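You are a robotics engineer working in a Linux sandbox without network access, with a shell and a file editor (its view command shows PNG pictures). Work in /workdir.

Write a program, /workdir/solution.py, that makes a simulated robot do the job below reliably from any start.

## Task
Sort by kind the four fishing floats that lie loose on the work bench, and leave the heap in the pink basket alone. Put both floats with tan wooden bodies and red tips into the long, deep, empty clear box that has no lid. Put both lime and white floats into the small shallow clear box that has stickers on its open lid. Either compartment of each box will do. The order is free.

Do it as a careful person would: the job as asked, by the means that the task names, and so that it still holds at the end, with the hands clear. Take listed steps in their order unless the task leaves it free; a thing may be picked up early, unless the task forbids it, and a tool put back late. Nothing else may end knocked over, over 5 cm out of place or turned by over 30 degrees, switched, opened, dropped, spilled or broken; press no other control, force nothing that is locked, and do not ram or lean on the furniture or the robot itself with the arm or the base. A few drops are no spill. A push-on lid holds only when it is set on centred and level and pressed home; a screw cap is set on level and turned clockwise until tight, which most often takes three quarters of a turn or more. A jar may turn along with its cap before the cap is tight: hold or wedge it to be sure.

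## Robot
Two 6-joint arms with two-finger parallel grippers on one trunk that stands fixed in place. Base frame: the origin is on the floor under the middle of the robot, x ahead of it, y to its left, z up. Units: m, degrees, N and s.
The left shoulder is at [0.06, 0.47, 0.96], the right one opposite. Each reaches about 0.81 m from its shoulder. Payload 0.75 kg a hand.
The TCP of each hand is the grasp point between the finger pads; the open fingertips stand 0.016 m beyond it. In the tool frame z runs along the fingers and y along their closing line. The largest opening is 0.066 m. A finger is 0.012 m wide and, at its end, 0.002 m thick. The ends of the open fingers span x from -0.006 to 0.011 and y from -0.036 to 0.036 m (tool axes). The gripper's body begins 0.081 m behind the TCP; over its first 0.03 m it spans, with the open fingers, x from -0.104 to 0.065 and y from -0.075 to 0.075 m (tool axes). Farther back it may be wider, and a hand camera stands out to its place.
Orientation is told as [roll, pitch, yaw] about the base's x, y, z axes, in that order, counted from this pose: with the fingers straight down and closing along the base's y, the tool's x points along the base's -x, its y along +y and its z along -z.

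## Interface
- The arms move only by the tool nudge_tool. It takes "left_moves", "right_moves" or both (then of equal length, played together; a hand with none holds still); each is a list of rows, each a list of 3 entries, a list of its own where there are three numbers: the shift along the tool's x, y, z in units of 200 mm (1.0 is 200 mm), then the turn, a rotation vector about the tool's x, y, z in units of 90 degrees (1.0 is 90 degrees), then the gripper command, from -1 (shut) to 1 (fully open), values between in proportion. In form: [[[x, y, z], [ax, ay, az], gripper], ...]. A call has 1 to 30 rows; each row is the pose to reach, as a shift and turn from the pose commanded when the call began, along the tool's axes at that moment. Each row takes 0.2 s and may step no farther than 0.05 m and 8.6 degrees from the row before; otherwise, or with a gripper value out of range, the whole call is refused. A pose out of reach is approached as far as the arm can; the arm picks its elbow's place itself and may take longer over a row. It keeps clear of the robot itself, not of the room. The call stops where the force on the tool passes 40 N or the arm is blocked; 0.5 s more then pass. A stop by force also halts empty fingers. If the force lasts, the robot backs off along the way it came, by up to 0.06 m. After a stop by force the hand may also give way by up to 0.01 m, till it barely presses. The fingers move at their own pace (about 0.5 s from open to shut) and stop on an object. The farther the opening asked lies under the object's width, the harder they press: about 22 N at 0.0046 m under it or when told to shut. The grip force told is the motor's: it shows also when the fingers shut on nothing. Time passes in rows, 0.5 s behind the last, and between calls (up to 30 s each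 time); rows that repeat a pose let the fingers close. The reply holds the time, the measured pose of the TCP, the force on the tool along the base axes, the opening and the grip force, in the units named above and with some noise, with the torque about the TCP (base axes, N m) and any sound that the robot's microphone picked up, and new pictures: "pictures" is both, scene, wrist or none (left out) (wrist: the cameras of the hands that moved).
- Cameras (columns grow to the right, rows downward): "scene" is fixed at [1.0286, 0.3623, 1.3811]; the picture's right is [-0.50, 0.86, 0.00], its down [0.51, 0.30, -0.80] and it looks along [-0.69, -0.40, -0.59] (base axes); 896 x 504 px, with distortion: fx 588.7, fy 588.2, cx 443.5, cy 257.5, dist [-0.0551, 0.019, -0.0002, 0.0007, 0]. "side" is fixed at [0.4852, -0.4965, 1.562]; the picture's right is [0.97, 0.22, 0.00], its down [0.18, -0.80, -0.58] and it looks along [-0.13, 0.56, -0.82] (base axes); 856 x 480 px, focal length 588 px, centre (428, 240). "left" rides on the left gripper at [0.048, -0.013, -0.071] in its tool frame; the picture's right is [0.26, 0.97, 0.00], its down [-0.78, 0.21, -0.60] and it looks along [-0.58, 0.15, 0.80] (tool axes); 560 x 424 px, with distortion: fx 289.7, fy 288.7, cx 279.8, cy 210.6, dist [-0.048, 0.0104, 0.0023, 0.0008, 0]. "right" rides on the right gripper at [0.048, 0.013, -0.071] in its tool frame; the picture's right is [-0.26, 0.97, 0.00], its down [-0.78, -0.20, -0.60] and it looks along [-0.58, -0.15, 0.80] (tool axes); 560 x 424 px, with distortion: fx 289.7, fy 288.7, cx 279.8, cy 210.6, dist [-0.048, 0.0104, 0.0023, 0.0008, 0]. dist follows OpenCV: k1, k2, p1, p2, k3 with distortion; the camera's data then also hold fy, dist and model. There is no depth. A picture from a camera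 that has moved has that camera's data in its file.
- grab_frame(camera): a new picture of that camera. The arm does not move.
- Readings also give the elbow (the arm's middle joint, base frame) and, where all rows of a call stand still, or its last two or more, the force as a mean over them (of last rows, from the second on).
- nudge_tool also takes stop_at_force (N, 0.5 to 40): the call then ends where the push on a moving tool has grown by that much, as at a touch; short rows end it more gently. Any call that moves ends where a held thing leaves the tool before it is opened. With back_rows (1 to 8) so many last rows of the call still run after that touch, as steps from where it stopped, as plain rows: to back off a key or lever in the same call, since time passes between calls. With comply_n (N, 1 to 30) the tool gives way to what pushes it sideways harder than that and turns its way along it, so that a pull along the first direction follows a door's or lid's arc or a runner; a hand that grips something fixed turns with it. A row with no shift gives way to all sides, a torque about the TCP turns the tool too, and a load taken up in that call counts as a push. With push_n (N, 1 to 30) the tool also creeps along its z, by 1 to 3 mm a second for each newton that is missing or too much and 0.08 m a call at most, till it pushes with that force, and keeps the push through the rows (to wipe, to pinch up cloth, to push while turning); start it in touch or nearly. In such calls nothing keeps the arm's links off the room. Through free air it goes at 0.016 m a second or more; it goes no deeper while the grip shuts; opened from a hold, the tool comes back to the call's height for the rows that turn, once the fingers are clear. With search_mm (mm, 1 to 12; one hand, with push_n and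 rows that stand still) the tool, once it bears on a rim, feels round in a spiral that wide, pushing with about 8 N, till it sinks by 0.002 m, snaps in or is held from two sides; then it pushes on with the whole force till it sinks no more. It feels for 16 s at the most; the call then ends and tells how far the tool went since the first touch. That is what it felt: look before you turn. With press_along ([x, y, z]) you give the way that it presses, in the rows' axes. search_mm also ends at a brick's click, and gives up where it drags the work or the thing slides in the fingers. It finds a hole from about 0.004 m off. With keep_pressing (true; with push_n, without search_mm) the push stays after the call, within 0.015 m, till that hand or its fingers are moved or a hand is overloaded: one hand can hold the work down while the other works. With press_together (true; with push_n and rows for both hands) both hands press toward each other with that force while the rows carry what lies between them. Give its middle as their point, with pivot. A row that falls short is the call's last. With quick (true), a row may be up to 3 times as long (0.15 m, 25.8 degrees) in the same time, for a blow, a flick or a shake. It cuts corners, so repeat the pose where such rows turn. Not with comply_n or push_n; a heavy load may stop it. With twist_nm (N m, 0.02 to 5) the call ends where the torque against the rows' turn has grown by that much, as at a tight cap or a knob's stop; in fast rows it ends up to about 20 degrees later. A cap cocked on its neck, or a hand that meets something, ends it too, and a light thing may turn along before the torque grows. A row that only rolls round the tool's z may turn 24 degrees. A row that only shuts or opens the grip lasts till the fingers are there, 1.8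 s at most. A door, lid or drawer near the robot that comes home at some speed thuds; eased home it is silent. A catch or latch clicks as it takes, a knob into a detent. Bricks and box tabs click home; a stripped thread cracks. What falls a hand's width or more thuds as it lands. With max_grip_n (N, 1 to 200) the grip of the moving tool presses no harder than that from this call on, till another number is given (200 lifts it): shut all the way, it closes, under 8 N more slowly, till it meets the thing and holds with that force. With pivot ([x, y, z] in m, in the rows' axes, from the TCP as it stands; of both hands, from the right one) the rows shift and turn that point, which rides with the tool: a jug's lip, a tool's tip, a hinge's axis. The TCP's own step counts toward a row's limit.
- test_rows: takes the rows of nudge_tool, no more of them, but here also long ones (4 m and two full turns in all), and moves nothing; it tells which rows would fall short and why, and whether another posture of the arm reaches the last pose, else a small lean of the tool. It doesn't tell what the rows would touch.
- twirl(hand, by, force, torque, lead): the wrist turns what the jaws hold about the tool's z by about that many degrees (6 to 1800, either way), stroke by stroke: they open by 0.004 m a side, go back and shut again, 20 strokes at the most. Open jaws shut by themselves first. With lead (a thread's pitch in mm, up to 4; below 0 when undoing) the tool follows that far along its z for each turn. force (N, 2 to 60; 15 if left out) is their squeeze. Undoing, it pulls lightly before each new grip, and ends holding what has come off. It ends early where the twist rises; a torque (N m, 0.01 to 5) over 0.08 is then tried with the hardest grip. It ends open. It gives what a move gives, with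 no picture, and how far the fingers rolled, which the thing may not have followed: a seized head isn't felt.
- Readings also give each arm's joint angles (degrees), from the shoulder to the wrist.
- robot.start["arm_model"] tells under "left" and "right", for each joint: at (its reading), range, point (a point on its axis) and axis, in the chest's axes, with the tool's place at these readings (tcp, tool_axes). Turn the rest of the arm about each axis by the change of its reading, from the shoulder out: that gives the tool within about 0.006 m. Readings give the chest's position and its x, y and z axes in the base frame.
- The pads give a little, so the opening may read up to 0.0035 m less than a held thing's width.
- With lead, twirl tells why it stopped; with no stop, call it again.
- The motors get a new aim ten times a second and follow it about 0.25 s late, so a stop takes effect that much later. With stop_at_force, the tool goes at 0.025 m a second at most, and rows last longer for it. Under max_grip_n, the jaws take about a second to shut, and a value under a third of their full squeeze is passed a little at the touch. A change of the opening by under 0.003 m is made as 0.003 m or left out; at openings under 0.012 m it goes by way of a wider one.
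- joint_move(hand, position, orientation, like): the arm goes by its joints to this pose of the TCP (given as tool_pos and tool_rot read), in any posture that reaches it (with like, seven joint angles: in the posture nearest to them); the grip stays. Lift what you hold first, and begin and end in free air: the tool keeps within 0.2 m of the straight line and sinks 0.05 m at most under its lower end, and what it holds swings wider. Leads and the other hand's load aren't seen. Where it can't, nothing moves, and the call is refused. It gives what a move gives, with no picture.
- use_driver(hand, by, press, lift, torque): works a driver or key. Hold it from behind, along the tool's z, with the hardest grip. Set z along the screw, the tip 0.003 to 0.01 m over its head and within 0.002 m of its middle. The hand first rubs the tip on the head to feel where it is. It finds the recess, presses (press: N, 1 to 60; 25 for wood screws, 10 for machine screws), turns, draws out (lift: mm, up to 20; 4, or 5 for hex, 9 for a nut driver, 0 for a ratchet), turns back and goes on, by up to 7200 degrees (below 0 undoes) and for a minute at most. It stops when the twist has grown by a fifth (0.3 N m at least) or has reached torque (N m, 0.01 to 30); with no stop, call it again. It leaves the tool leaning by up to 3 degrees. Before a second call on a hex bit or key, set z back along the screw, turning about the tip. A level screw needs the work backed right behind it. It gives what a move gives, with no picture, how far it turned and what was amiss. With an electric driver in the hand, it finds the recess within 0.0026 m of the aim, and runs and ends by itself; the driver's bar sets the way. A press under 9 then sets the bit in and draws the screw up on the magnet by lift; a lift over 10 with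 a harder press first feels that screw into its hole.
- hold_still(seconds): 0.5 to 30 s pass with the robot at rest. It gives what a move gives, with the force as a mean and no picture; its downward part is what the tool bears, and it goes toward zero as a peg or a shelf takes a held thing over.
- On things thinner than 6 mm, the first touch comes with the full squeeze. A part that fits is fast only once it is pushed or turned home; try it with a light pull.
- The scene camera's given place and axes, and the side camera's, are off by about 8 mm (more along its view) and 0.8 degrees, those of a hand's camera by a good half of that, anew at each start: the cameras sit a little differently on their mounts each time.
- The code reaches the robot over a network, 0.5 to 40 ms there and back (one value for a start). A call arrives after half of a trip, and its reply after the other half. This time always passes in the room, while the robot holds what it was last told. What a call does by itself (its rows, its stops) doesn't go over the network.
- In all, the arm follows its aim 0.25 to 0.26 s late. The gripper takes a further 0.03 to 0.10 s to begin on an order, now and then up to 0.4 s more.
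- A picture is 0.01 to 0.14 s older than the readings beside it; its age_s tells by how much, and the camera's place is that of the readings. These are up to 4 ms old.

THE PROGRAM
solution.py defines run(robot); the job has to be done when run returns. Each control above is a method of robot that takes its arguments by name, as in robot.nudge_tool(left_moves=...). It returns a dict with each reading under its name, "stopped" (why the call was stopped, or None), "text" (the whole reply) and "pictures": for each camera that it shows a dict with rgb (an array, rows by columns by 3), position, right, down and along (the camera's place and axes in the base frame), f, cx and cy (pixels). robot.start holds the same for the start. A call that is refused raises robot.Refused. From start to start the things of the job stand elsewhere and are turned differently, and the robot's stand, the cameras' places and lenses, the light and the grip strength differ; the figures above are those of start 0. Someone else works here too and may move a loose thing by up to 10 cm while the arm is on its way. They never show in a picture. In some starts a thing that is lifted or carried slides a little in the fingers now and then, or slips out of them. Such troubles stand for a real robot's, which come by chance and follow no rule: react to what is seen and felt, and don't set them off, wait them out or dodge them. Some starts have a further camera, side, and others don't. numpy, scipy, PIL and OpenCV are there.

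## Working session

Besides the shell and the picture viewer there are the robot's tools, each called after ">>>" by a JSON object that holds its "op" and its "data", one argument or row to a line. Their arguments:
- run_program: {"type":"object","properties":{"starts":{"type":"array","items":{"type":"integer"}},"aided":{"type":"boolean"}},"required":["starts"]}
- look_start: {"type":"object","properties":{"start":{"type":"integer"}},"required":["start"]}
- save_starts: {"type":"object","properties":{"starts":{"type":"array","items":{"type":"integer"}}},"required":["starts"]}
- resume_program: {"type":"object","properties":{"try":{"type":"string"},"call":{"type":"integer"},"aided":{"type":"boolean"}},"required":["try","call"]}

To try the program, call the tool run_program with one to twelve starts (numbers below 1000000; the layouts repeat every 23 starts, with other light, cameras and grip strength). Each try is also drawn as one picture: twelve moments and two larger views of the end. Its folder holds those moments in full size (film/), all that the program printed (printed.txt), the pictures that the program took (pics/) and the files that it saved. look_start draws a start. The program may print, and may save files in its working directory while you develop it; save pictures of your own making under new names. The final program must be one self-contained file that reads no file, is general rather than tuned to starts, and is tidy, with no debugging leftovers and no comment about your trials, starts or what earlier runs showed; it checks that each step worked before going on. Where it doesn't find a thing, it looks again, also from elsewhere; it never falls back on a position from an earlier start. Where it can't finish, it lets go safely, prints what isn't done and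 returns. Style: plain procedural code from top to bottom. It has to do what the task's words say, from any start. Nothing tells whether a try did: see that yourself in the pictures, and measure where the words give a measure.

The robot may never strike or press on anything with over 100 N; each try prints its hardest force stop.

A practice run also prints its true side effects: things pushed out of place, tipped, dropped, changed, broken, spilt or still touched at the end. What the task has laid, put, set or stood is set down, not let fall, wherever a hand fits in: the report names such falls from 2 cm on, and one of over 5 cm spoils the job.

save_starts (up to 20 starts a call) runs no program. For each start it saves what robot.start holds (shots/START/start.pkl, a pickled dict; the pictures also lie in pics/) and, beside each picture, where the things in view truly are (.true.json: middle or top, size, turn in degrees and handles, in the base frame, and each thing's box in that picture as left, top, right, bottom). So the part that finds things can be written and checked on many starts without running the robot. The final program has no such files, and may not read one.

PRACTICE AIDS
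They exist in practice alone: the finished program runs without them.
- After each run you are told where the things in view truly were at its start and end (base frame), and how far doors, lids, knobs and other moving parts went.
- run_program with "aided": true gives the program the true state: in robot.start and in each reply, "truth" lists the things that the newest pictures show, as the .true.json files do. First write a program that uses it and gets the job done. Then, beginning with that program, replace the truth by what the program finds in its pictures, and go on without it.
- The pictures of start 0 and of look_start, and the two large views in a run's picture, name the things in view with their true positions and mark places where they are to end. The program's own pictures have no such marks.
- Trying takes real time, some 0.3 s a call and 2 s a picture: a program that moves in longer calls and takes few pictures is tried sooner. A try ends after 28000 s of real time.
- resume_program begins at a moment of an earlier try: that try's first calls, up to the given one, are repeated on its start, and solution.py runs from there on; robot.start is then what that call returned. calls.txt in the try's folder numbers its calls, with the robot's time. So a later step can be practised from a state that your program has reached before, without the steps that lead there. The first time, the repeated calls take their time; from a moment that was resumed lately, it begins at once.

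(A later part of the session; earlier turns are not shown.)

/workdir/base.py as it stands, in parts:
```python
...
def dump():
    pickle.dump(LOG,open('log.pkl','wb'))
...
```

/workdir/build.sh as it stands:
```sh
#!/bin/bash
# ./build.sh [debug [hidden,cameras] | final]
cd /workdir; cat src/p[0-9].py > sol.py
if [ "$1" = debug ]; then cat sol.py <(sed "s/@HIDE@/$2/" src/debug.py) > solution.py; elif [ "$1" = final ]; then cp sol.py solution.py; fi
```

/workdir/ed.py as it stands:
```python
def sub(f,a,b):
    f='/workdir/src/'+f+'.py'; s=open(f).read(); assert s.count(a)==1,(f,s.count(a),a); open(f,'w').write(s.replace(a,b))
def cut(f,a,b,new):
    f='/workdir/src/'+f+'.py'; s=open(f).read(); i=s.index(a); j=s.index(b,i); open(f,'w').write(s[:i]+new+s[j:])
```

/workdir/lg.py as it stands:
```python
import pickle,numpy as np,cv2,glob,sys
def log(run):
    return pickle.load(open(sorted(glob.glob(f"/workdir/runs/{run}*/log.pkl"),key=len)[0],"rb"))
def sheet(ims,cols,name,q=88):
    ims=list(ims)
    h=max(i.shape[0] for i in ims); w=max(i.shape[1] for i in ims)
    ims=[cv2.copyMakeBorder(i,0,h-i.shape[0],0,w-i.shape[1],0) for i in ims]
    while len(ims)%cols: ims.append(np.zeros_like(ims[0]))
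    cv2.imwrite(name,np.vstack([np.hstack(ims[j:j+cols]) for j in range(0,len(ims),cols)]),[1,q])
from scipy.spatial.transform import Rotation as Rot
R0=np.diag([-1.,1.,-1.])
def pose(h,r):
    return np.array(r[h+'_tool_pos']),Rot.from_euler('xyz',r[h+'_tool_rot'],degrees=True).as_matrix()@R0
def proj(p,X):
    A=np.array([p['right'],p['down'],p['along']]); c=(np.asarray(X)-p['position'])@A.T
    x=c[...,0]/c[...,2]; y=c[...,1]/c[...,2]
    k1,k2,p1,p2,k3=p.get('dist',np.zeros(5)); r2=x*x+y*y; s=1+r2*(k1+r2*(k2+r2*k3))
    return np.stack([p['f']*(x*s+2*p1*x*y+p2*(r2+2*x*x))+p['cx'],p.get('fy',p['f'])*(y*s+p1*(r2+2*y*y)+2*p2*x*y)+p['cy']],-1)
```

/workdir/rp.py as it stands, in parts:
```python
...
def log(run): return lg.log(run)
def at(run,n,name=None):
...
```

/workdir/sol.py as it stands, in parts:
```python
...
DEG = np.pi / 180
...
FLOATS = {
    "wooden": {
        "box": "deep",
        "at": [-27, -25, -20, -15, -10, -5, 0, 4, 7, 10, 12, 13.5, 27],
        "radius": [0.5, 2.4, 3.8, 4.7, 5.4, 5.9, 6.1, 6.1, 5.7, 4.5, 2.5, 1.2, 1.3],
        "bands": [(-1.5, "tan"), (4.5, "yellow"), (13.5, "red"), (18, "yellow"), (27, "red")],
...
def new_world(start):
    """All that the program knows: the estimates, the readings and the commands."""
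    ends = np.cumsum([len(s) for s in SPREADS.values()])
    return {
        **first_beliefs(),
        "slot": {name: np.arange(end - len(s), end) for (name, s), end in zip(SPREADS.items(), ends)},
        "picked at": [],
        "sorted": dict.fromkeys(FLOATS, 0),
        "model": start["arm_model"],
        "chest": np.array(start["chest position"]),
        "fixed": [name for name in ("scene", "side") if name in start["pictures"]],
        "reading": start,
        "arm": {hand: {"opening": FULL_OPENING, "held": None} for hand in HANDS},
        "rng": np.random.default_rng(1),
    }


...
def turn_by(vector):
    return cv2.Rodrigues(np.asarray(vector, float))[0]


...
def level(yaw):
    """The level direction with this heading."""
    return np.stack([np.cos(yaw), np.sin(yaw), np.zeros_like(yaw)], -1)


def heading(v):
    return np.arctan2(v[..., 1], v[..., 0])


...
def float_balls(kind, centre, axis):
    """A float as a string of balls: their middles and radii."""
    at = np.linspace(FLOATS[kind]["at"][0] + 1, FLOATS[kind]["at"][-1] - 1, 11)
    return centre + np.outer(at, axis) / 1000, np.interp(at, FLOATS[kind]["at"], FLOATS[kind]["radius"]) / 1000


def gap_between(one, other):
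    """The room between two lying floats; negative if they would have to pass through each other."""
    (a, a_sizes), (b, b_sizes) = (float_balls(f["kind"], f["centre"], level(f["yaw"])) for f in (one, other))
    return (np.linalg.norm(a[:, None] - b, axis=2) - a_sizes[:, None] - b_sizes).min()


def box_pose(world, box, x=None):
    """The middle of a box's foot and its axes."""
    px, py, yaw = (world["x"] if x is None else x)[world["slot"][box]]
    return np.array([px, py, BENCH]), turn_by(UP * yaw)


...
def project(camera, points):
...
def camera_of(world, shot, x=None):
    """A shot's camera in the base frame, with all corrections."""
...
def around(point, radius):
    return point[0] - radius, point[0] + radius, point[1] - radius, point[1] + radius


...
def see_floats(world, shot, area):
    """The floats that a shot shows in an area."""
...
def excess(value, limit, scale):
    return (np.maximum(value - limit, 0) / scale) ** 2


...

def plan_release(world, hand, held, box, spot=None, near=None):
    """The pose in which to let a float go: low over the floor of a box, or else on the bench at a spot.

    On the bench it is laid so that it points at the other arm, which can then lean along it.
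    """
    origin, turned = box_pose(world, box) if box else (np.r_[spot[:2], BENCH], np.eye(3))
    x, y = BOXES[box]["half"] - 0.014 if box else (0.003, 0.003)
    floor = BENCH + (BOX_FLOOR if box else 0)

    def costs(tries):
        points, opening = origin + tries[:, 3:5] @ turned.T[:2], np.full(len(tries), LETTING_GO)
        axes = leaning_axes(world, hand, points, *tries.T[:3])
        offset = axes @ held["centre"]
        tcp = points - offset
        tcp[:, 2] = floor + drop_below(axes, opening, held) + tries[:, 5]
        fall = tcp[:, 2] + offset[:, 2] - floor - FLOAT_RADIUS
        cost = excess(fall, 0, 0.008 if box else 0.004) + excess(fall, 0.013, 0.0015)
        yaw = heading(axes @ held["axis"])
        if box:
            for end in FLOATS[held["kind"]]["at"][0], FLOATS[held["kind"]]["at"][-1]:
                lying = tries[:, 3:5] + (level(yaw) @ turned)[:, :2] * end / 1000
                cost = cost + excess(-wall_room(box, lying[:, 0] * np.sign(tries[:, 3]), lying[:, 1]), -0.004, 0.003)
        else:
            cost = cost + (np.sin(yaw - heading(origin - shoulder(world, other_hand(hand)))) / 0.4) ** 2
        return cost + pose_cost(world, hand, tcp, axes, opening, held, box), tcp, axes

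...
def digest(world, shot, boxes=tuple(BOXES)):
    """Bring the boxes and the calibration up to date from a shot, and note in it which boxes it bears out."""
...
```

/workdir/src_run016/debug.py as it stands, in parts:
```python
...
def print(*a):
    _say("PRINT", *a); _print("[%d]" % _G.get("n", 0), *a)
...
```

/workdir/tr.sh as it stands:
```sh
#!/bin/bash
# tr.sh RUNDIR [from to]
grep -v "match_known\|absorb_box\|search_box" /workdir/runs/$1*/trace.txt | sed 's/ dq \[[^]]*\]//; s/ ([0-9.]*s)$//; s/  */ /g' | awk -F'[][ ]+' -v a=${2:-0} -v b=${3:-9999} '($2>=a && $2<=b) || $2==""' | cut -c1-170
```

```bash
cd /workdir; ./tr.sh 018_start51 112 140 | grep -v "drive"; grep "see_floats right" runs/018_start51/trace.txt | sed -n 5,30p | cut -c1-200
```

```text
[112 204.4] TRUTH large lime float [0.425, -0.04, 0.767] -151.0 4
[112 204.4] set_fingers right 0.000 -> 0.0118 12.2N z 777.8
[113 206.0] TRUTH large lime float [0.424, -0.039, 0.797] -151.0 4
[114 206.0] see_held_float (array([ 4. , -0. , 10.2]), array([ 1. , 0. , -0.07])) -> (array([ 4.2, 0. , 11.1]), array([ 0.99, -0.07, -0.11]), np.float64(0.83))
[114 206.0] plan_release r 2.5 shallow [-83. 4. 0. 32. 14. 8.] fall 9
[114 206.0] carry_height 0.825
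[115 211.4] TRUTH large lime float [0.529, -0.192, 0.814] 126.0 12
[118 211.4] see_held_float (array([ 4.2, 0. , 11.1]), array([ 0.99, -0.07, -0.11])) -> (array([3.5, 0. , 9.9]), array([ 0.98, -0.04, -0.17]), np.float64(0.82))
[118 211.4] plan_release r 2.6 shallow [-84. 3. 0. 32. 14. 8.] fall 9
[118 211.4] carry_height 0.825
[119 215.2] TRUTH large lime float [0.53, -0.192, 0.807] 126.0 11
[120 216.2] TRUTH large lime float [0.53, -0.19, 0.798] 126.0 12
[121 217.1] TRUTH large lime float [0.53, -0.19, 0.793] 126.0 12
[122 218.0] TRUTH large lime float [0.53, -0.19, 0.789] 126.0 12
[123 218.9] TRUTH large lime float [0.53, -0.19, 0.785] 126.0 12
[124 219.8] TRUTH large lime float [0.53, -0.19, 0.783] 126.0 12
[125 220.8] TRUTH large lime float [0.53, -0.19, 0.78] 126.0 12
[126 221.7] TRUTH large lime float [0.53, -0.19, 0.778] 126.0 12
[126 221.7] lower short 0.4
[127 223.0] TRUTH large lime float [0.529, -0.188, 0.772] 126.0 16
[127 223.0] TRUTH large lime float [0.52, -0.174, 0.769] 4.0 5
[127 223.0] set_fingers right 0.021 -> 0.0207 0.0N z 787.5
[129 227.0] set_fingers right 0.066 -> 0.0659 0.0N z 869.3
[131 231.6] see_floats right lime [ 521.2 -177.5 769.4] 2 L0.78 S0.7
[133 236.4] see_floats right lime [ 520.9 -175.9 769.4] -1 L0.73 S0.7 | wooden [599.3 33. 769.4] 136 L0.81 S0.2
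[136 244.7] see_floats right lime [ 520.9 -178.2 769.4] 4 L0.87 S0.9 | wooden [599.3 29.9 769.4] 134 L0.91 S0.8
[136 244.7] PRINT setback: the lime float isn't to be seen in the shallow box
[139 249.6] see_floats scene wooden [541.4 107.9 766.4] 222 L0.90 S0.7 | wooden [599.7 29.5 769.4] 138 L0.82 S0.6 | lime [ 523.1 -180.5 769.4] 14 L0.76 S0.6
[139 249.6] see_floats side wooden [598.8 29.6 769.4] 138 L0.87 S0.6 | wooden [540.8 107.8 766.4] 220 L0.85 S0.5 | lime [ 522.1 -178.1 769.4] 7 L0.78 S0.6
[139 249.6] plan_transfer left g 7.1 [ 3. 12. -0. 22.] r 7.5 deep [-11. 4. 34. -40. -16. 4.] fall 13
[104 194.5] see_floats right lime [433.3 -39.8 766.4] 209 L0.98 S0.9 (0.1s)
[131 231.6] see_floats right lime [ 521.2 -177.5  769.4] 2 L0.78 S0.7 (0.6s)
[133 236.4] see_floats right lime [ 520.9 -175.9  769.4] -1 L0.73 S0.7 | wooden [599.3  33.  769.4] 136 L0.81 S0.2 (0.6s)
[136 244.7] see_floats right lime [ 520.9 -178.2  769.4] 4 L0.87 S0.9 | wooden [599.3  29.9 769.4] 134 L0.91 S0.8 (0.7s)
[184 337.4] see_floats right lime [ 521.2 -176.3  769.4] 1 L0.78 S0.7 (0.5s)
[186 342.1] see_floats right lime [ 521.  -175.5  769.4] 0 L0.73 S0.8 | wooden [599.4  32.9 769.4] 142 L0.79 S0.2 (0.6s)
[189 350.4] see_floats right lime [ 520.5 -177.5  769.4] 4 L0.87 S0.9 | wooden [599.   30.2 769.4] 142 L0.92 S0.8 (0.7s)
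[201 381.6] see_floats right lime [ 521.6 -176.2  769.4] 2 L0.79 S0.7 | lime [ 539.8 -194.3  769.4] 111 L0.76 S0.8 | wooden [601.3  32.4 769.4] 141 L0.83 S0.2 | wooden [617.1  51.7 769.4] 308 L0.75 S0
[203 385.6] see_floats right lime [ 541.7 -194.1  769.4] 94 L0.88 S0.8 | wooden [601.4  32.  769.4] 142 L0.83 S0.2 | wooden [617.2  50.6 769.4] 306 L0.83 S0.2 (2.5s)
[205 391.3] see_floats right lime [ 541.9 -191.6  769.4] 106 L0.74 S0.7 (1.3s)
[207 396.8] see_floats right lime [ 521.3 -176.4  769.4] 1 L0.79 S0.8 | lime [ 537.7 -194.8  769.4] 108 L0.73 S0.8 (0.9s)
[219 431.9] see_floats right lime [ 521.2 -176.3  769.4] 0 L0.77 S0.8 | lime [ 537.4 -194.3  769.4] 106 L0.73 S0.9 | wooden [614.6  51.3 769.4] 308 L0.79 S0.4 (1.9s)
[221 436.6] see_floats right lime [ 520.9 -176.1  769.4] 2 L0.81 S0.7 | lime [ 538.3 -194.7  769.4] 104 L0.73 S0.8 | wooden [618.5  50.7 769.4] 296 L0.81 S0.5 (1.3s)
[223 441.4] see_floats right lime [ 538.9 -188.1  769.4] 281 L0.73 S0.7 | wooden [601.8  35.9 769.4] 146 L0.76 S0.2 | wooden [617.4  53.9 769.4] 307 L0.74 S0.2 (1.7s)
[225 446.9] see_floats right wooden [599.2  34.  769.4] 143 L0.80 S0.2 | wooden [615.5  52.8 769.4] 306 L0.78 S0.2 (0.9s)
[233 471.5] see_floats right lime [ 521.  -176.9  769.4] 2 L0.79 S0.7 (0.5s)
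[235 476.2] see_floats right lime [ 521.  -175.8  769.4] 1 L0.73 S0.8 | wooden [599.1  33.  769.4] 142 L0.80 S0.2 (0.6s)
[238 484.5] see_floats right lime [ 520.7 -177.8  769.4] 5 L0.87 S0.9 | wooden [598.7  30.3 769.4] 142 L0.91 S0.8 (0.7s)
[250 515.0] see_floats right lime [ 521.1 -176.5  769.4] 2 L0.78 S0.7 | lime [ 539.2 -194.7  769.4] 111 L0.78 S0.8 | wooden [600.1  31.9 769.4] 141 L0.83 S0.2 | wooden [616.3  51.4 769.4] 308 L0.75 S0
[252 518.9] see_floats right lime [ 541.  -194.6  769.4] 99 L0.86 S0.8 | wooden [600.6  32.1 769.4] 141 L0.83 S0.2 | wooden [616.3  50.9 769.4] 309 L0.81 S0.2 (2.0s)
[254 524.2] see_floats right lime [ 541.4 -192.2  769.4] 107 L0.74 S0.8 (1.4s)
[256 529.8] see_floats right lime [ 521.5 -177.   769.4] 1 L0.79 S0.8 (0.9s)
[268 563.9] see_floats right lime [ 521.  -176.1  769.4] 0 L0.76 S0.7 | lime [ 537.2 -194.3  769.4] 107 L0.73 S0.8 | wooden [614.3  51.7 769.4] 309 L0.78 S0.4 (1.7s)
[270 568.4] see_floats right lime [ 520.6 -176.1  769.4] 2 L0.82 S0.8 | lime [ 538.3 -195.1  769.4] 104 L0.73 S0.8 | wooden [617.9  50.7 769.4] 298 L0.82 S0.5 (0.9s)
[272 572.9] see_floats right lime [ 538.9 -188.5  769.4] 279 L0.73 S0.7 | wooden [602.4  38.6 769.4] 153 L0.76 S0.2 | wooden [616.8  54.1 769.4] 307 L0.74 S0.2 (2.5s)
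[274 579.3] see_floats right wooden [598.9  34.4 769.4] 143 L0.80 S0.2 | wooden [615.2  53.2 769.4] 306 L0.80 S0.2 (1.1s)
```

```bash
cd /workdir && cat > t41.py <<'EOF'
from rp import *
run=sys.argv[1]; ims=[]
for n in map(int,sys.argv[2:]):
    w,shot,im=at(run,n); cam=S.camera_of(w,shot); o,_=S.box_pose(w,'shallow')
    c=S.project(cam,o+[0,0,.01]); r=int(.075*cam['focal'][0]/np.linalg.norm(o-cam['position']))
    crop=cv2.getRectSubPix(im,(2*r,2*r),tuple(c.tolist())); crop=cv2.resize(crop,(420,420),interpolation=cv2.INTER_CUBIC)
    cv2.putText(crop,f"{n} {shot['name']}",(5,20),0,.6,(0,255,255),2); ims.append(crop)
sheet(ims,4,'v.jpg')
EOF
python t41.py 018_start51 55 101 118 131 133 136 138 201; grep "TRUTH large lime" runs/018_start51/trace.txt | awk '$0~/0.5[0-9]*, -0.1/' | sed -n 1,16p; grep see_floats runs/018_start51/trace.txt | sed -n 5,16p | cut -c1-260
```

```text
[ 39  85.8]    TRUTH large lime float [0.515, -0.173, 0.814] 5.0 4
[ 40  86.7]    TRUTH large lime float [0.519, -0.175, 0.814] 4.0 4
[ 44  90.4]    TRUTH large lime float [0.519, -0.176, 0.807] 4.0 5
[ 45  91.3]    TRUTH large lime float [0.519, -0.176, 0.798] 4.0 5
[ 46  92.2]    TRUTH large lime float [0.519, -0.176, 0.791] 4.0 5
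[ 47  93.1]    TRUTH large lime float [0.52, -0.176, 0.786] 4.0 5
[ 48  94.0]    TRUTH large lime float [0.519, -0.176, 0.781] 4.0 5
[ 49  94.9]    TRUTH large lime float [0.52, -0.176, 0.779] 4.0 5
[ 50  95.8]    TRUTH large lime float [0.519, -0.176, 0.777] 4.0 5
[ 51  96.8]    TRUTH large lime float [0.519, -0.176, 0.774] 4.0 5
[ 52  97.7]    TRUTH large lime float [0.519, -0.176, 0.773] 4.0 5
[ 53  98.8]    TRUTH large lime float [0.52, -0.175, 0.77] 3.0 4
[115 211.4]    TRUTH large lime float [0.529, -0.192, 0.814] 126.0 12
[119 215.2]    TRUTH large lime float [0.53, -0.192, 0.807] 126.0 11
[120 216.2]    TRUTH large lime float [0.53, -0.19, 0.798] 126.0 12
[121 217.1]    TRUTH large lime float [0.53, -0.19, 0.793] 126.0 12
[ 57 105.2] see_floats right lime [ 521.8 -178.5  769.4] 2 L0.93 S0.9 | lime [433.  -36.7 766.4] 206 L0.93 S0.8 (0.6s)
[ 60 109.3] see_floats scene wooden [541.8 107.7 766.4] 222 L0.90 S0.7 | lime [433.7 -40.  766.4] 209 L0.92 S0.8 | lime [ 522.9 -182.7  769.4] 1 L0.90 S0.7 (1.5s)
[ 60 109.3] see_floats side lime [ 521.3 -180.7  769.4] -0 L0.90 S0.7 | wooden [541.3 107.2 766.4] 221 L0.85 S0.5 | wooden [418.2  99.6 766.4] 92 L0.87 S0.6 | lime [433.1 -39.7 766.4] 209 L0.88 S0.7 (1.1s)
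[ 62 125.3] see_floats left wooden [418.3  97.5 766.4] 90 L0.94 S1.0 | wooden [541.5 105.9 766.4] 220 L0.93 S1.0 | lime [433.5 -42.1 766.4] 208 L0.95 S0.9 (0.7s)
[ 64 129.2] see_floats left wooden [417.9  97.6 766.4] 90 L0.92 S1.0 (0.1s)
[ 97 172.7] see_floats left wooden [541.3 107.4 766.4] 221 L0.89 S0.9 | wooden [599.1  30.4 769.4] 137 L0.92 S0.9 (0.6s)
[100 177.7] see_floats scene wooden [541.4 107.4 766.4] 221 L0.90 S0.7 | lime [433.5 -40.6 766.4] 209 L0.92 S0.8 | lime [ 522.9 -182.9  769.4] 0 L0.90 S0.7 | wooden [599.6  29.  769.4] 138 L0.82 S0.6 (1.7s)
[100 177.7] see_floats side wooden [598.9  29.  769.4] 138 L0.87 S0.6 | lime [ 521.4 -180.7  769.4] -1 L0.90 S0.6 | wooden [540.8 107.2 766.4] 221 L0.85 S0.5 | lime [433.  -39.9 766.4] 209 L0.88 S0.7 (1.4s)
[102 189.9] see_floats right lime [433.2 -39.2 766.4] 208 L0.98 S0.9 | lime [ 521.3 -180.3  769.4] 4 L0.93 S1.1 | wooden [541.3 107.2 766.4] 220 L0.87 S0.6 (0.9s)
[104 194.5] see_floats right lime [433.3 -39.8 766.4] 209 L0.98 S0.9 (0.1s)
[131 231.6] see_floats right lime [ 521.2 -177.5  769.4] 2 L0.78 S0.7 (0.6s)
[133 236.4] see_floats right lime [ 520.9 -175.9  769.4] -1 L0.73 S0.7 | wooden [599.3  33.  769.4] 136 L0.81 S0.2 (0.6s)Traceback (most recent call last):
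  File "/workdir/t41.py", line 4, in <module>
    w,shot,im=at(run,n); cam=S.camera_of(w,shot); o,_=S.box_pose(w,'shallow')
              ~~^^^^^^^
  File "/workdir/rp.py", line 18, in at
    ps=L[n][2]['pictures']; name=name or list(ps)[0]
                                         ~~~~~~~~^^^
IndexError: list index out of range
```

View /workdir/v.jpg

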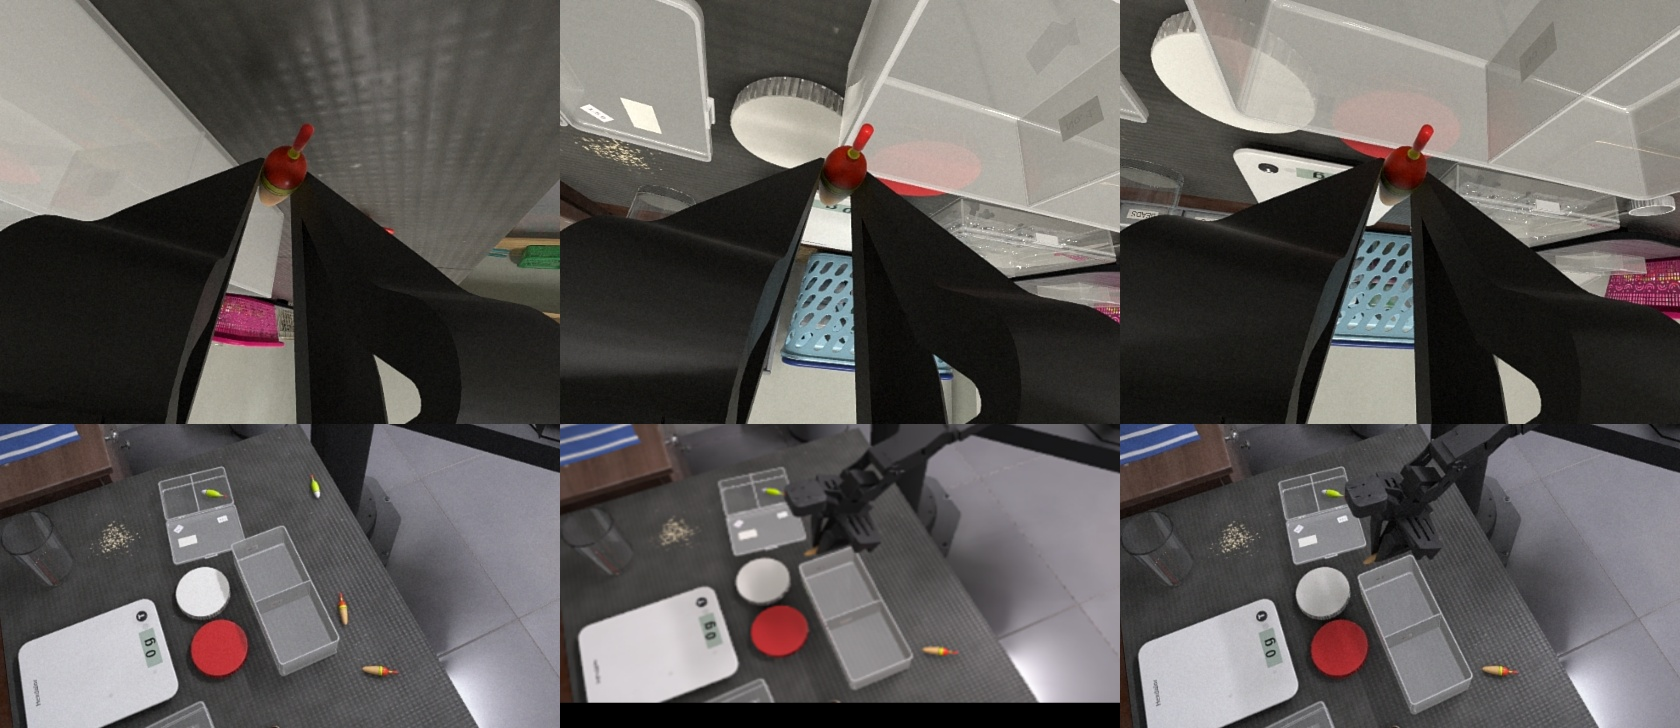

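```bash
cd /workdir && python t41.py 018_start51 57 118 131 133 136 138 201 203 && python - <<'EOF'
import cv2; print(cv2.imread('/workdir/v.jpg').shape)
EOF
```

```text
(840, 1680, 3)
```

View /workdir/v.jpg

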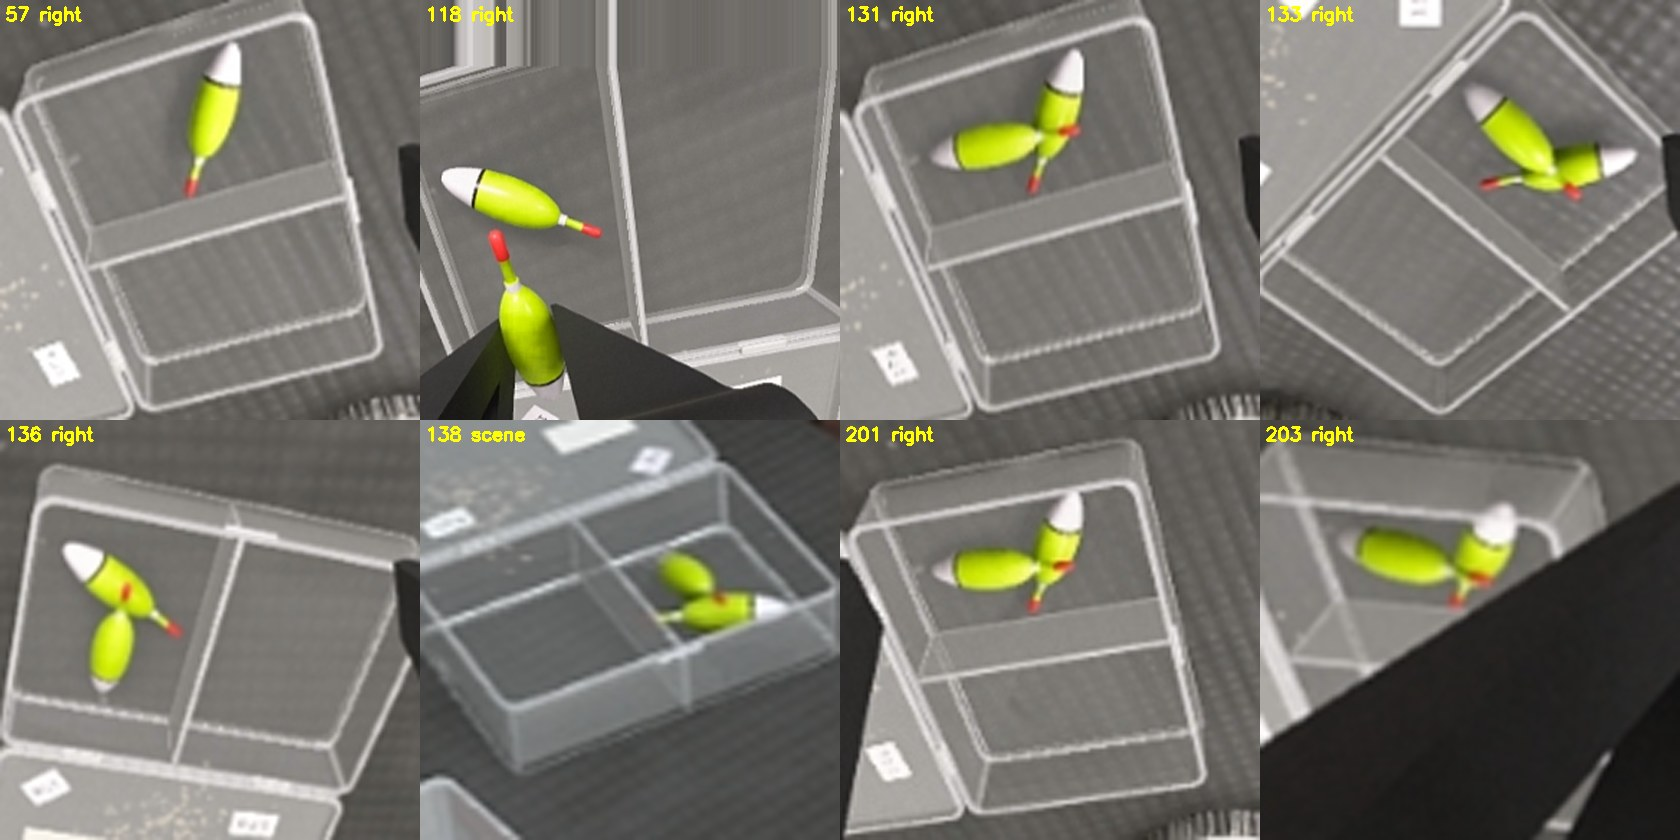

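```bash
cd /workdir && cat t28.py; cat > t42.py <<'EOF'
from rp import *
run=sys.argv[1]
d=S.distinct
def spy(fl,apart):
    for f in fl: print('    raw',f['kind'],(f['centre']*1000).round(),round(f['yaw']/DEG),round(f['likeness'],2),round(f['strength'],2), [round(S.gap_between(f,g)*1000,1) for g in fl if g is not f])
    return d(fl,apart)
S.distinct=spy
fl=S.fit_lying_float
def spy2(*a):
    r=fl(*a)
    if r['likeness']>.5: print('        fit',r['kind'],(r['centre']*1000).round(),round(r['yaw']/DEG),round(r['likeness'],2),'masked' if a[1]['clear'].sum()<base else '')
    return r
S.fit_lying_float=spy2
for n in map(int,sys.argv[2:]):
    w,shot,im=at(run,n); S.digest(w,shot); base=shot['clear'].sum(); print(n, len(S.see_floats(w,shot,S.around(S.box_pose(w,'shallow')[0],.07))))
EOF
OMP_NUM_THREADS=1 python t42.py 018_start51 131 133 136 138
```

```text
import sys,time,glob,os,pickle,numpy as np
import rp,lg,sol as S,sol_old as O
from sol import DEG
from scipy.optimize import linear_sum_assignment as lsa
lg.log=lambda run: pickle.load(open(f'/workdir/runs/{run}/log.pkl','rb'))
def fl(f): return '%s(%d,%d) %.0f L%.2f S%.1f'%(f['kind'][0],*(f['centre'][:2]*1000),f['yaw']/DEG%360,f['likeness'],f['strength'])
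tot={}
for run in sys.argv[1:]:
    L=rp.log(run)
    for n,(name,kw,r,s) in enumerate(L[:215]):
        if name!='grab_frame' or len(s['calibrated'])<2 or any(s['held'].values()): continue
        w,shot,im=rp.at(run,n)
        T=[t for t in r.get('truth') or [] if 'float' in t['name']]
        for M in (O,S):
            a=M.see_floats(w,shot,S.WORK_AREA)
            C=np.array([[np.hypot(*(f['centre'][:2]-t['centre'][:2]))+(('lime' in t['name'])!=(f['kind']=='lime')) for t in T] for f in a]).reshape(len(a),len(T))
            i,j=lsa(np.minimum(C,.03)); ok=C[i,j]<0.028
            k=tot.setdefault((M.__name__,shot['name'] in S.HANDS),[0,0,0,0]); k[0]+=len(T); k[1]+=int(ok.sum()); k[2]+=len(a)-int(ok.sum())
            flips=[fl(a[p]) for p,q in zip(i[ok],j[ok]) if np.cos(a[p]['yaw']-T[q]['yaw']*DEG)<0.8]; k[3]+=len(flips)
            if M is S and shot['name'] in S.HANDS:
                cam=S.camera_of(w,shot)
                for q,t in enumerate(T):
                    px=S.project(cam,np.array(t['centre'])+np.outer([-.015,0,.015],S.level(np.array(t['yaw']*DEG))))
                    if q not in j[ok] and np.linalg.norm(cam['position']-t['centre'])<0.28 and S.sample(shot['clear'],px).min()>.99: print(run,n,'MISS',t['name'],t['centre'],flush=True)
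            if M is S:
                bad=[fl(f) for q,f in enumerate(a) if q not in i[ok]]
                if bad: print(run,n,shot['name'],'FALSE',bad,[np.round(np.array(t['centre'][:2])*1000).astype(int).tolist() for t in T],flush=True)
print(tot)
        fit lime [ 540. -195.  766.] 116 0.76 
        fit lime [ 522. -177.  766.] 2 0.78 
        fit lime [ 538. -192.  766.] 300 0.86 masked
        fit lime [ 523. -177.  766.] 2 0.9 masked
        fit wooden [ 537. -189.  766.] 115 0.51 masked
        fit lime [ 540. -195.  766.] 119 0.96 masked
        fit lime [ 523. -177.  766.] 0 0.91 masked
    raw lime [ 538. -195.  769.] 116 0.76 0.86 [np.float64(-5.6)]
    raw lime [ 521. -177.  769.] 2 0.78 0.71 [np.float64(-5.6)]
131 1
        fit lime [ 536. -192.  766.] 108 0.71 
        fit lime [ 521. -174.  766.] 0 0.73 
        fit lime [ 536. -189.  766.] 140 0.81 masked
        fit lime [ 521. -174.  766.] -1 0.88 masked
        fit wooden [ 534. -188.  766.] 119 0.51 masked
        fit lime [ 537. -193.  766.] 127 0.93 masked
        fit lime [ 521. -174.  766.] -3 0.89 masked
    raw lime [ 521. -176.  769.] 0 0.73 0.75 []
133 1
        fit lime [ 539. -197.  766.] 109 0.66 
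        fit lime [ 522. -179.  766.] 4 0.87 
        fit lime [ 538. -197.  766.] 126 0.95 masked
        fit lime [ 522. -180.  766.] 5 0.93 masked
        fit lime [ 538. -197.  766.] 124 0.95 masked
        fit lime [ 522. -180.  766.] 5 0.93 masked
    raw lime [ 521. -178.  769.] 4 0.87 0.88 []
136 1
        fit lime [ 544. -206.  766.] 181 0.6 
        fit lime [ 528. -185.  766.] 184 0.83 masked
        fit lime [ 538. -203.  766.] 134 0.88 masked
        fit lime [ 524. -185.  766.] 16 0.83 masked
        fit lime [ 538. -203.  766.] 139 0.89 masked
        fit lime [ 524. -184.  766.] 11 0.75 
        fit lime [ 539. -203.  766.] 132 0.89 masked
        fit lime [ 524. -184.  766.] 16 0.83 masked
        fit lime [ 538. -203.  766.] 135 0.89 masked
        fit lime [ 525. -185.  766.] 17 0.82 masked
    raw lime [ 523. -180.  769.] 11 0.75 0.62 []
138 1
```

```bash
cd /workdir && ./build.sh && cp sol.py sol_old.py && python - <<'EOF'
from ed import *
sub('p1', '''    """The room between two lying floats; negative if they would have to pass through each other."""
    (a, a_sizes), (b, b_sizes) = (float_balls(f["kind"], f["centre"], level(f["yaw"])) for f in (one, other))
    return (np.linalg.norm(a[:, None] - b, axis=2) - a_sizes[:, None] - b_sizes).min()
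''', '''    """The room between two lying floats' bodies, which can't overlap; an antenna may lie across anything."""
    (a, a_sizes), (b, b_sizes) = (float_balls(f["kind"], f["centre"], level(f["yaw"])) for f in (one, other))
    gaps = np.linalg.norm(a[:, None] - b, axis=2) - a_sizes[:, None] - b_sizes
    return gaps[a_sizes > 0.002][:, b_sizes > 0.002].min()
''')
sub('p4', '''def plan_release(''', '''def room_to_lie(world, kind, centres, yaws):
    """For each place, the room that a float lying there would have beside the other floats."""
    room = np.full(len(centres), np.inf)
    along, sizes = float_balls(kind, 0, level(0.0))
    balls = centres[:, None] + along[:, :1] * level(yaws)[:, None]
    for other in world["floats"]:
        for middle, size in zip(*float_balls(other["kind"], other["centre"], level(other["yaw"]))):
            room = np.minimum(room, (np.linalg.norm((balls - middle)[..., :2], axis=2) - sizes - size).min(1))
    return room


def plan_release(''')
sub('p4', '''        yaw = heading(axes @ held["axis"])
''', '''        yaw = heading(axes @ held["axis"])
        cost = cost + excess(-room_to_lie(world, held["kind"], points, yaw), -0.002, 0.004)
''')
EOF
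./build.sh; python lint.py sol.py; export OMP_NUM_THREADS=1; python t42.py 018_start51 131 133 136 138 | grep -v fit
sed -i 's/L\[:215\]/L[:260]/' t28.py
(timeout 560 python t28.py 018_start51 018_start46 018_start47 018_start48 018_start53 010_start17 > o1.txt 2>&1 &  timeout 560 python t28.py 012_start20 012_start43 011_start12 011_start20 011_start30 014_start20 > o2.txt 2>&1; wait); cut -c1-220 o1.txt o2.txt
```

```text
unused top {'run'}
    raw lime [ 538. -195.  769.] 116 0.76 0.86 [np.float64(-13.1), np.float64(-2.5)]
    raw lime [ 538. -195.  769.] 119 0.96 1.05 [np.float64(-13.1), np.float64(-2.1)]
    raw lime [ 522. -177.  769.] 0 0.91 0.78 [np.float64(-2.5), np.float64(-2.1)]
131 2
    raw lime [ 537. -194.  769.] 127 0.93 1.11 [np.float64(-0.7)]
    raw lime [ 521. -175.  769.] -3 0.89 0.79 [np.float64(-0.7)]
133 2
    raw lime [ 537. -196.  769.] 124 0.95 1.05 [np.float64(-1.7)]
    raw lime [ 521. -179.  769.] 5 0.93 0.93 [np.float64(-1.7)]
136 2
    raw lime [ 524. -181.  769.] 16 0.83 0.56 [np.float64(-0.1)]
    raw lime [ 537. -199.  769.] 139 0.89 0.76 [np.float64(-0.1)]
138 2
{('sol_old', True): [456, 261, 0, 0], ('sol', True): [456, 263, 0, 0], ('sol_old', False): [236, 204, 0, 0], ('sol', False): [236, 205, 0, 1]}
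```

```bash
cd /workdir && sed 's/for M in (O,S)/for M in (S,)/' t28.py > t28b.py && cat > t43.py <<'EOF'
# the whole confirm_box (fixed cameras, then hand) against stale box places
import sys,glob,pickle,numpy as np
from rp import *
rng=np.random.default_rng(0); rows=[]
for run in [d.split('/')[-1] for a in sys.argv[2:] for d in sorted(glob.glob('runs/'+a+'*'))]:
    L=log(run)
    for n,(name,kw,r,s) in enumerate(L[:-3]):
        if name!='grab_frame' or kw['camera']!='scene' or not any(s['held'].values()): continue
        hand=[h for h in S.HANDS if s['held'][h]][0]; box=S.FLOATS[s['held'][hand]['kind']]['box']
        w=at(run,n)[0]; shots=[at(run,n+k)[1] for k in range(3)]; slot=w['slot'][box]
        ref=L[n+3][3]['x'][slot]
        for k in range(5):
            x=w['x'].copy(); a=x[slot[2]]
            if k:
                d=rng.uniform(.02,.1); ang=a+(rng.integers(4)*np.pi/2+rng.normal()*.08 if k%2 else rng.uniform(0,7))
                x[slot]+=[d*np.cos(ang),d*np.sin(ang),rng.normal()*.1*(k==4)]
            for use in ((0,1,2),(0,2)):
                v=dict(w,x=x.copy(),cov=w['cov'].copy(),found=set(w['found']))
                seen=[box in S.digest(v,dict(shots[i]),[box])['boxes'] for i in use]
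                e=v['x'][slot]-ref; err=np.hypot(*e[:2])*1000; turn=abs(np.degrees(np.arcsin(np.sin(e[2]))))
                rows.append((box,k>0,len(use),any(seen),err,turn))
                if not any(seen) or err>4 or turn>2.5: print(run,n,box,k,use,seen,'shift',((x-w['x'])[slot][:2]@S.turn_by(S.UP*a)[:2,:2]*1000).round(),'err %.1f %.1f'%(err,turn),flush=True)
pickle.dump(rows,open(sys.argv[1],'wb'))
for moved in (False,True):
    for cams in (3,2):
        t=[r for r in rows if r[1]==moved and r[2]==cams]
        print('moved',moved,'cams',cams,'n',len(t),'unseen',sum(not r[3] for r in t),'wrong',sum(r[3] and r[4]>8 for r in t),'median err %.1f'%np.median([r[4] for r in t if r[3]]))
EOF
export OMP_NUM_THREADS=1
python t28b.py 018_start51 018_start46 018_start47 018_start48 018_start49 018_start50 018_start52 018_start53 010_start17 010_start21 014_start34 014_start37 014_start38 014_start39 009_start8 009_start9 > o1.txt 2>&1 &
python t43.py c43.pkl 018 > o2.txt 2>&1; wait; cut -c1-220 o1.txt o2.txt
```

```text
Still running in the background as job /tmp/bash_jobs.1000/55714e9ef146 (pid 8403).
```

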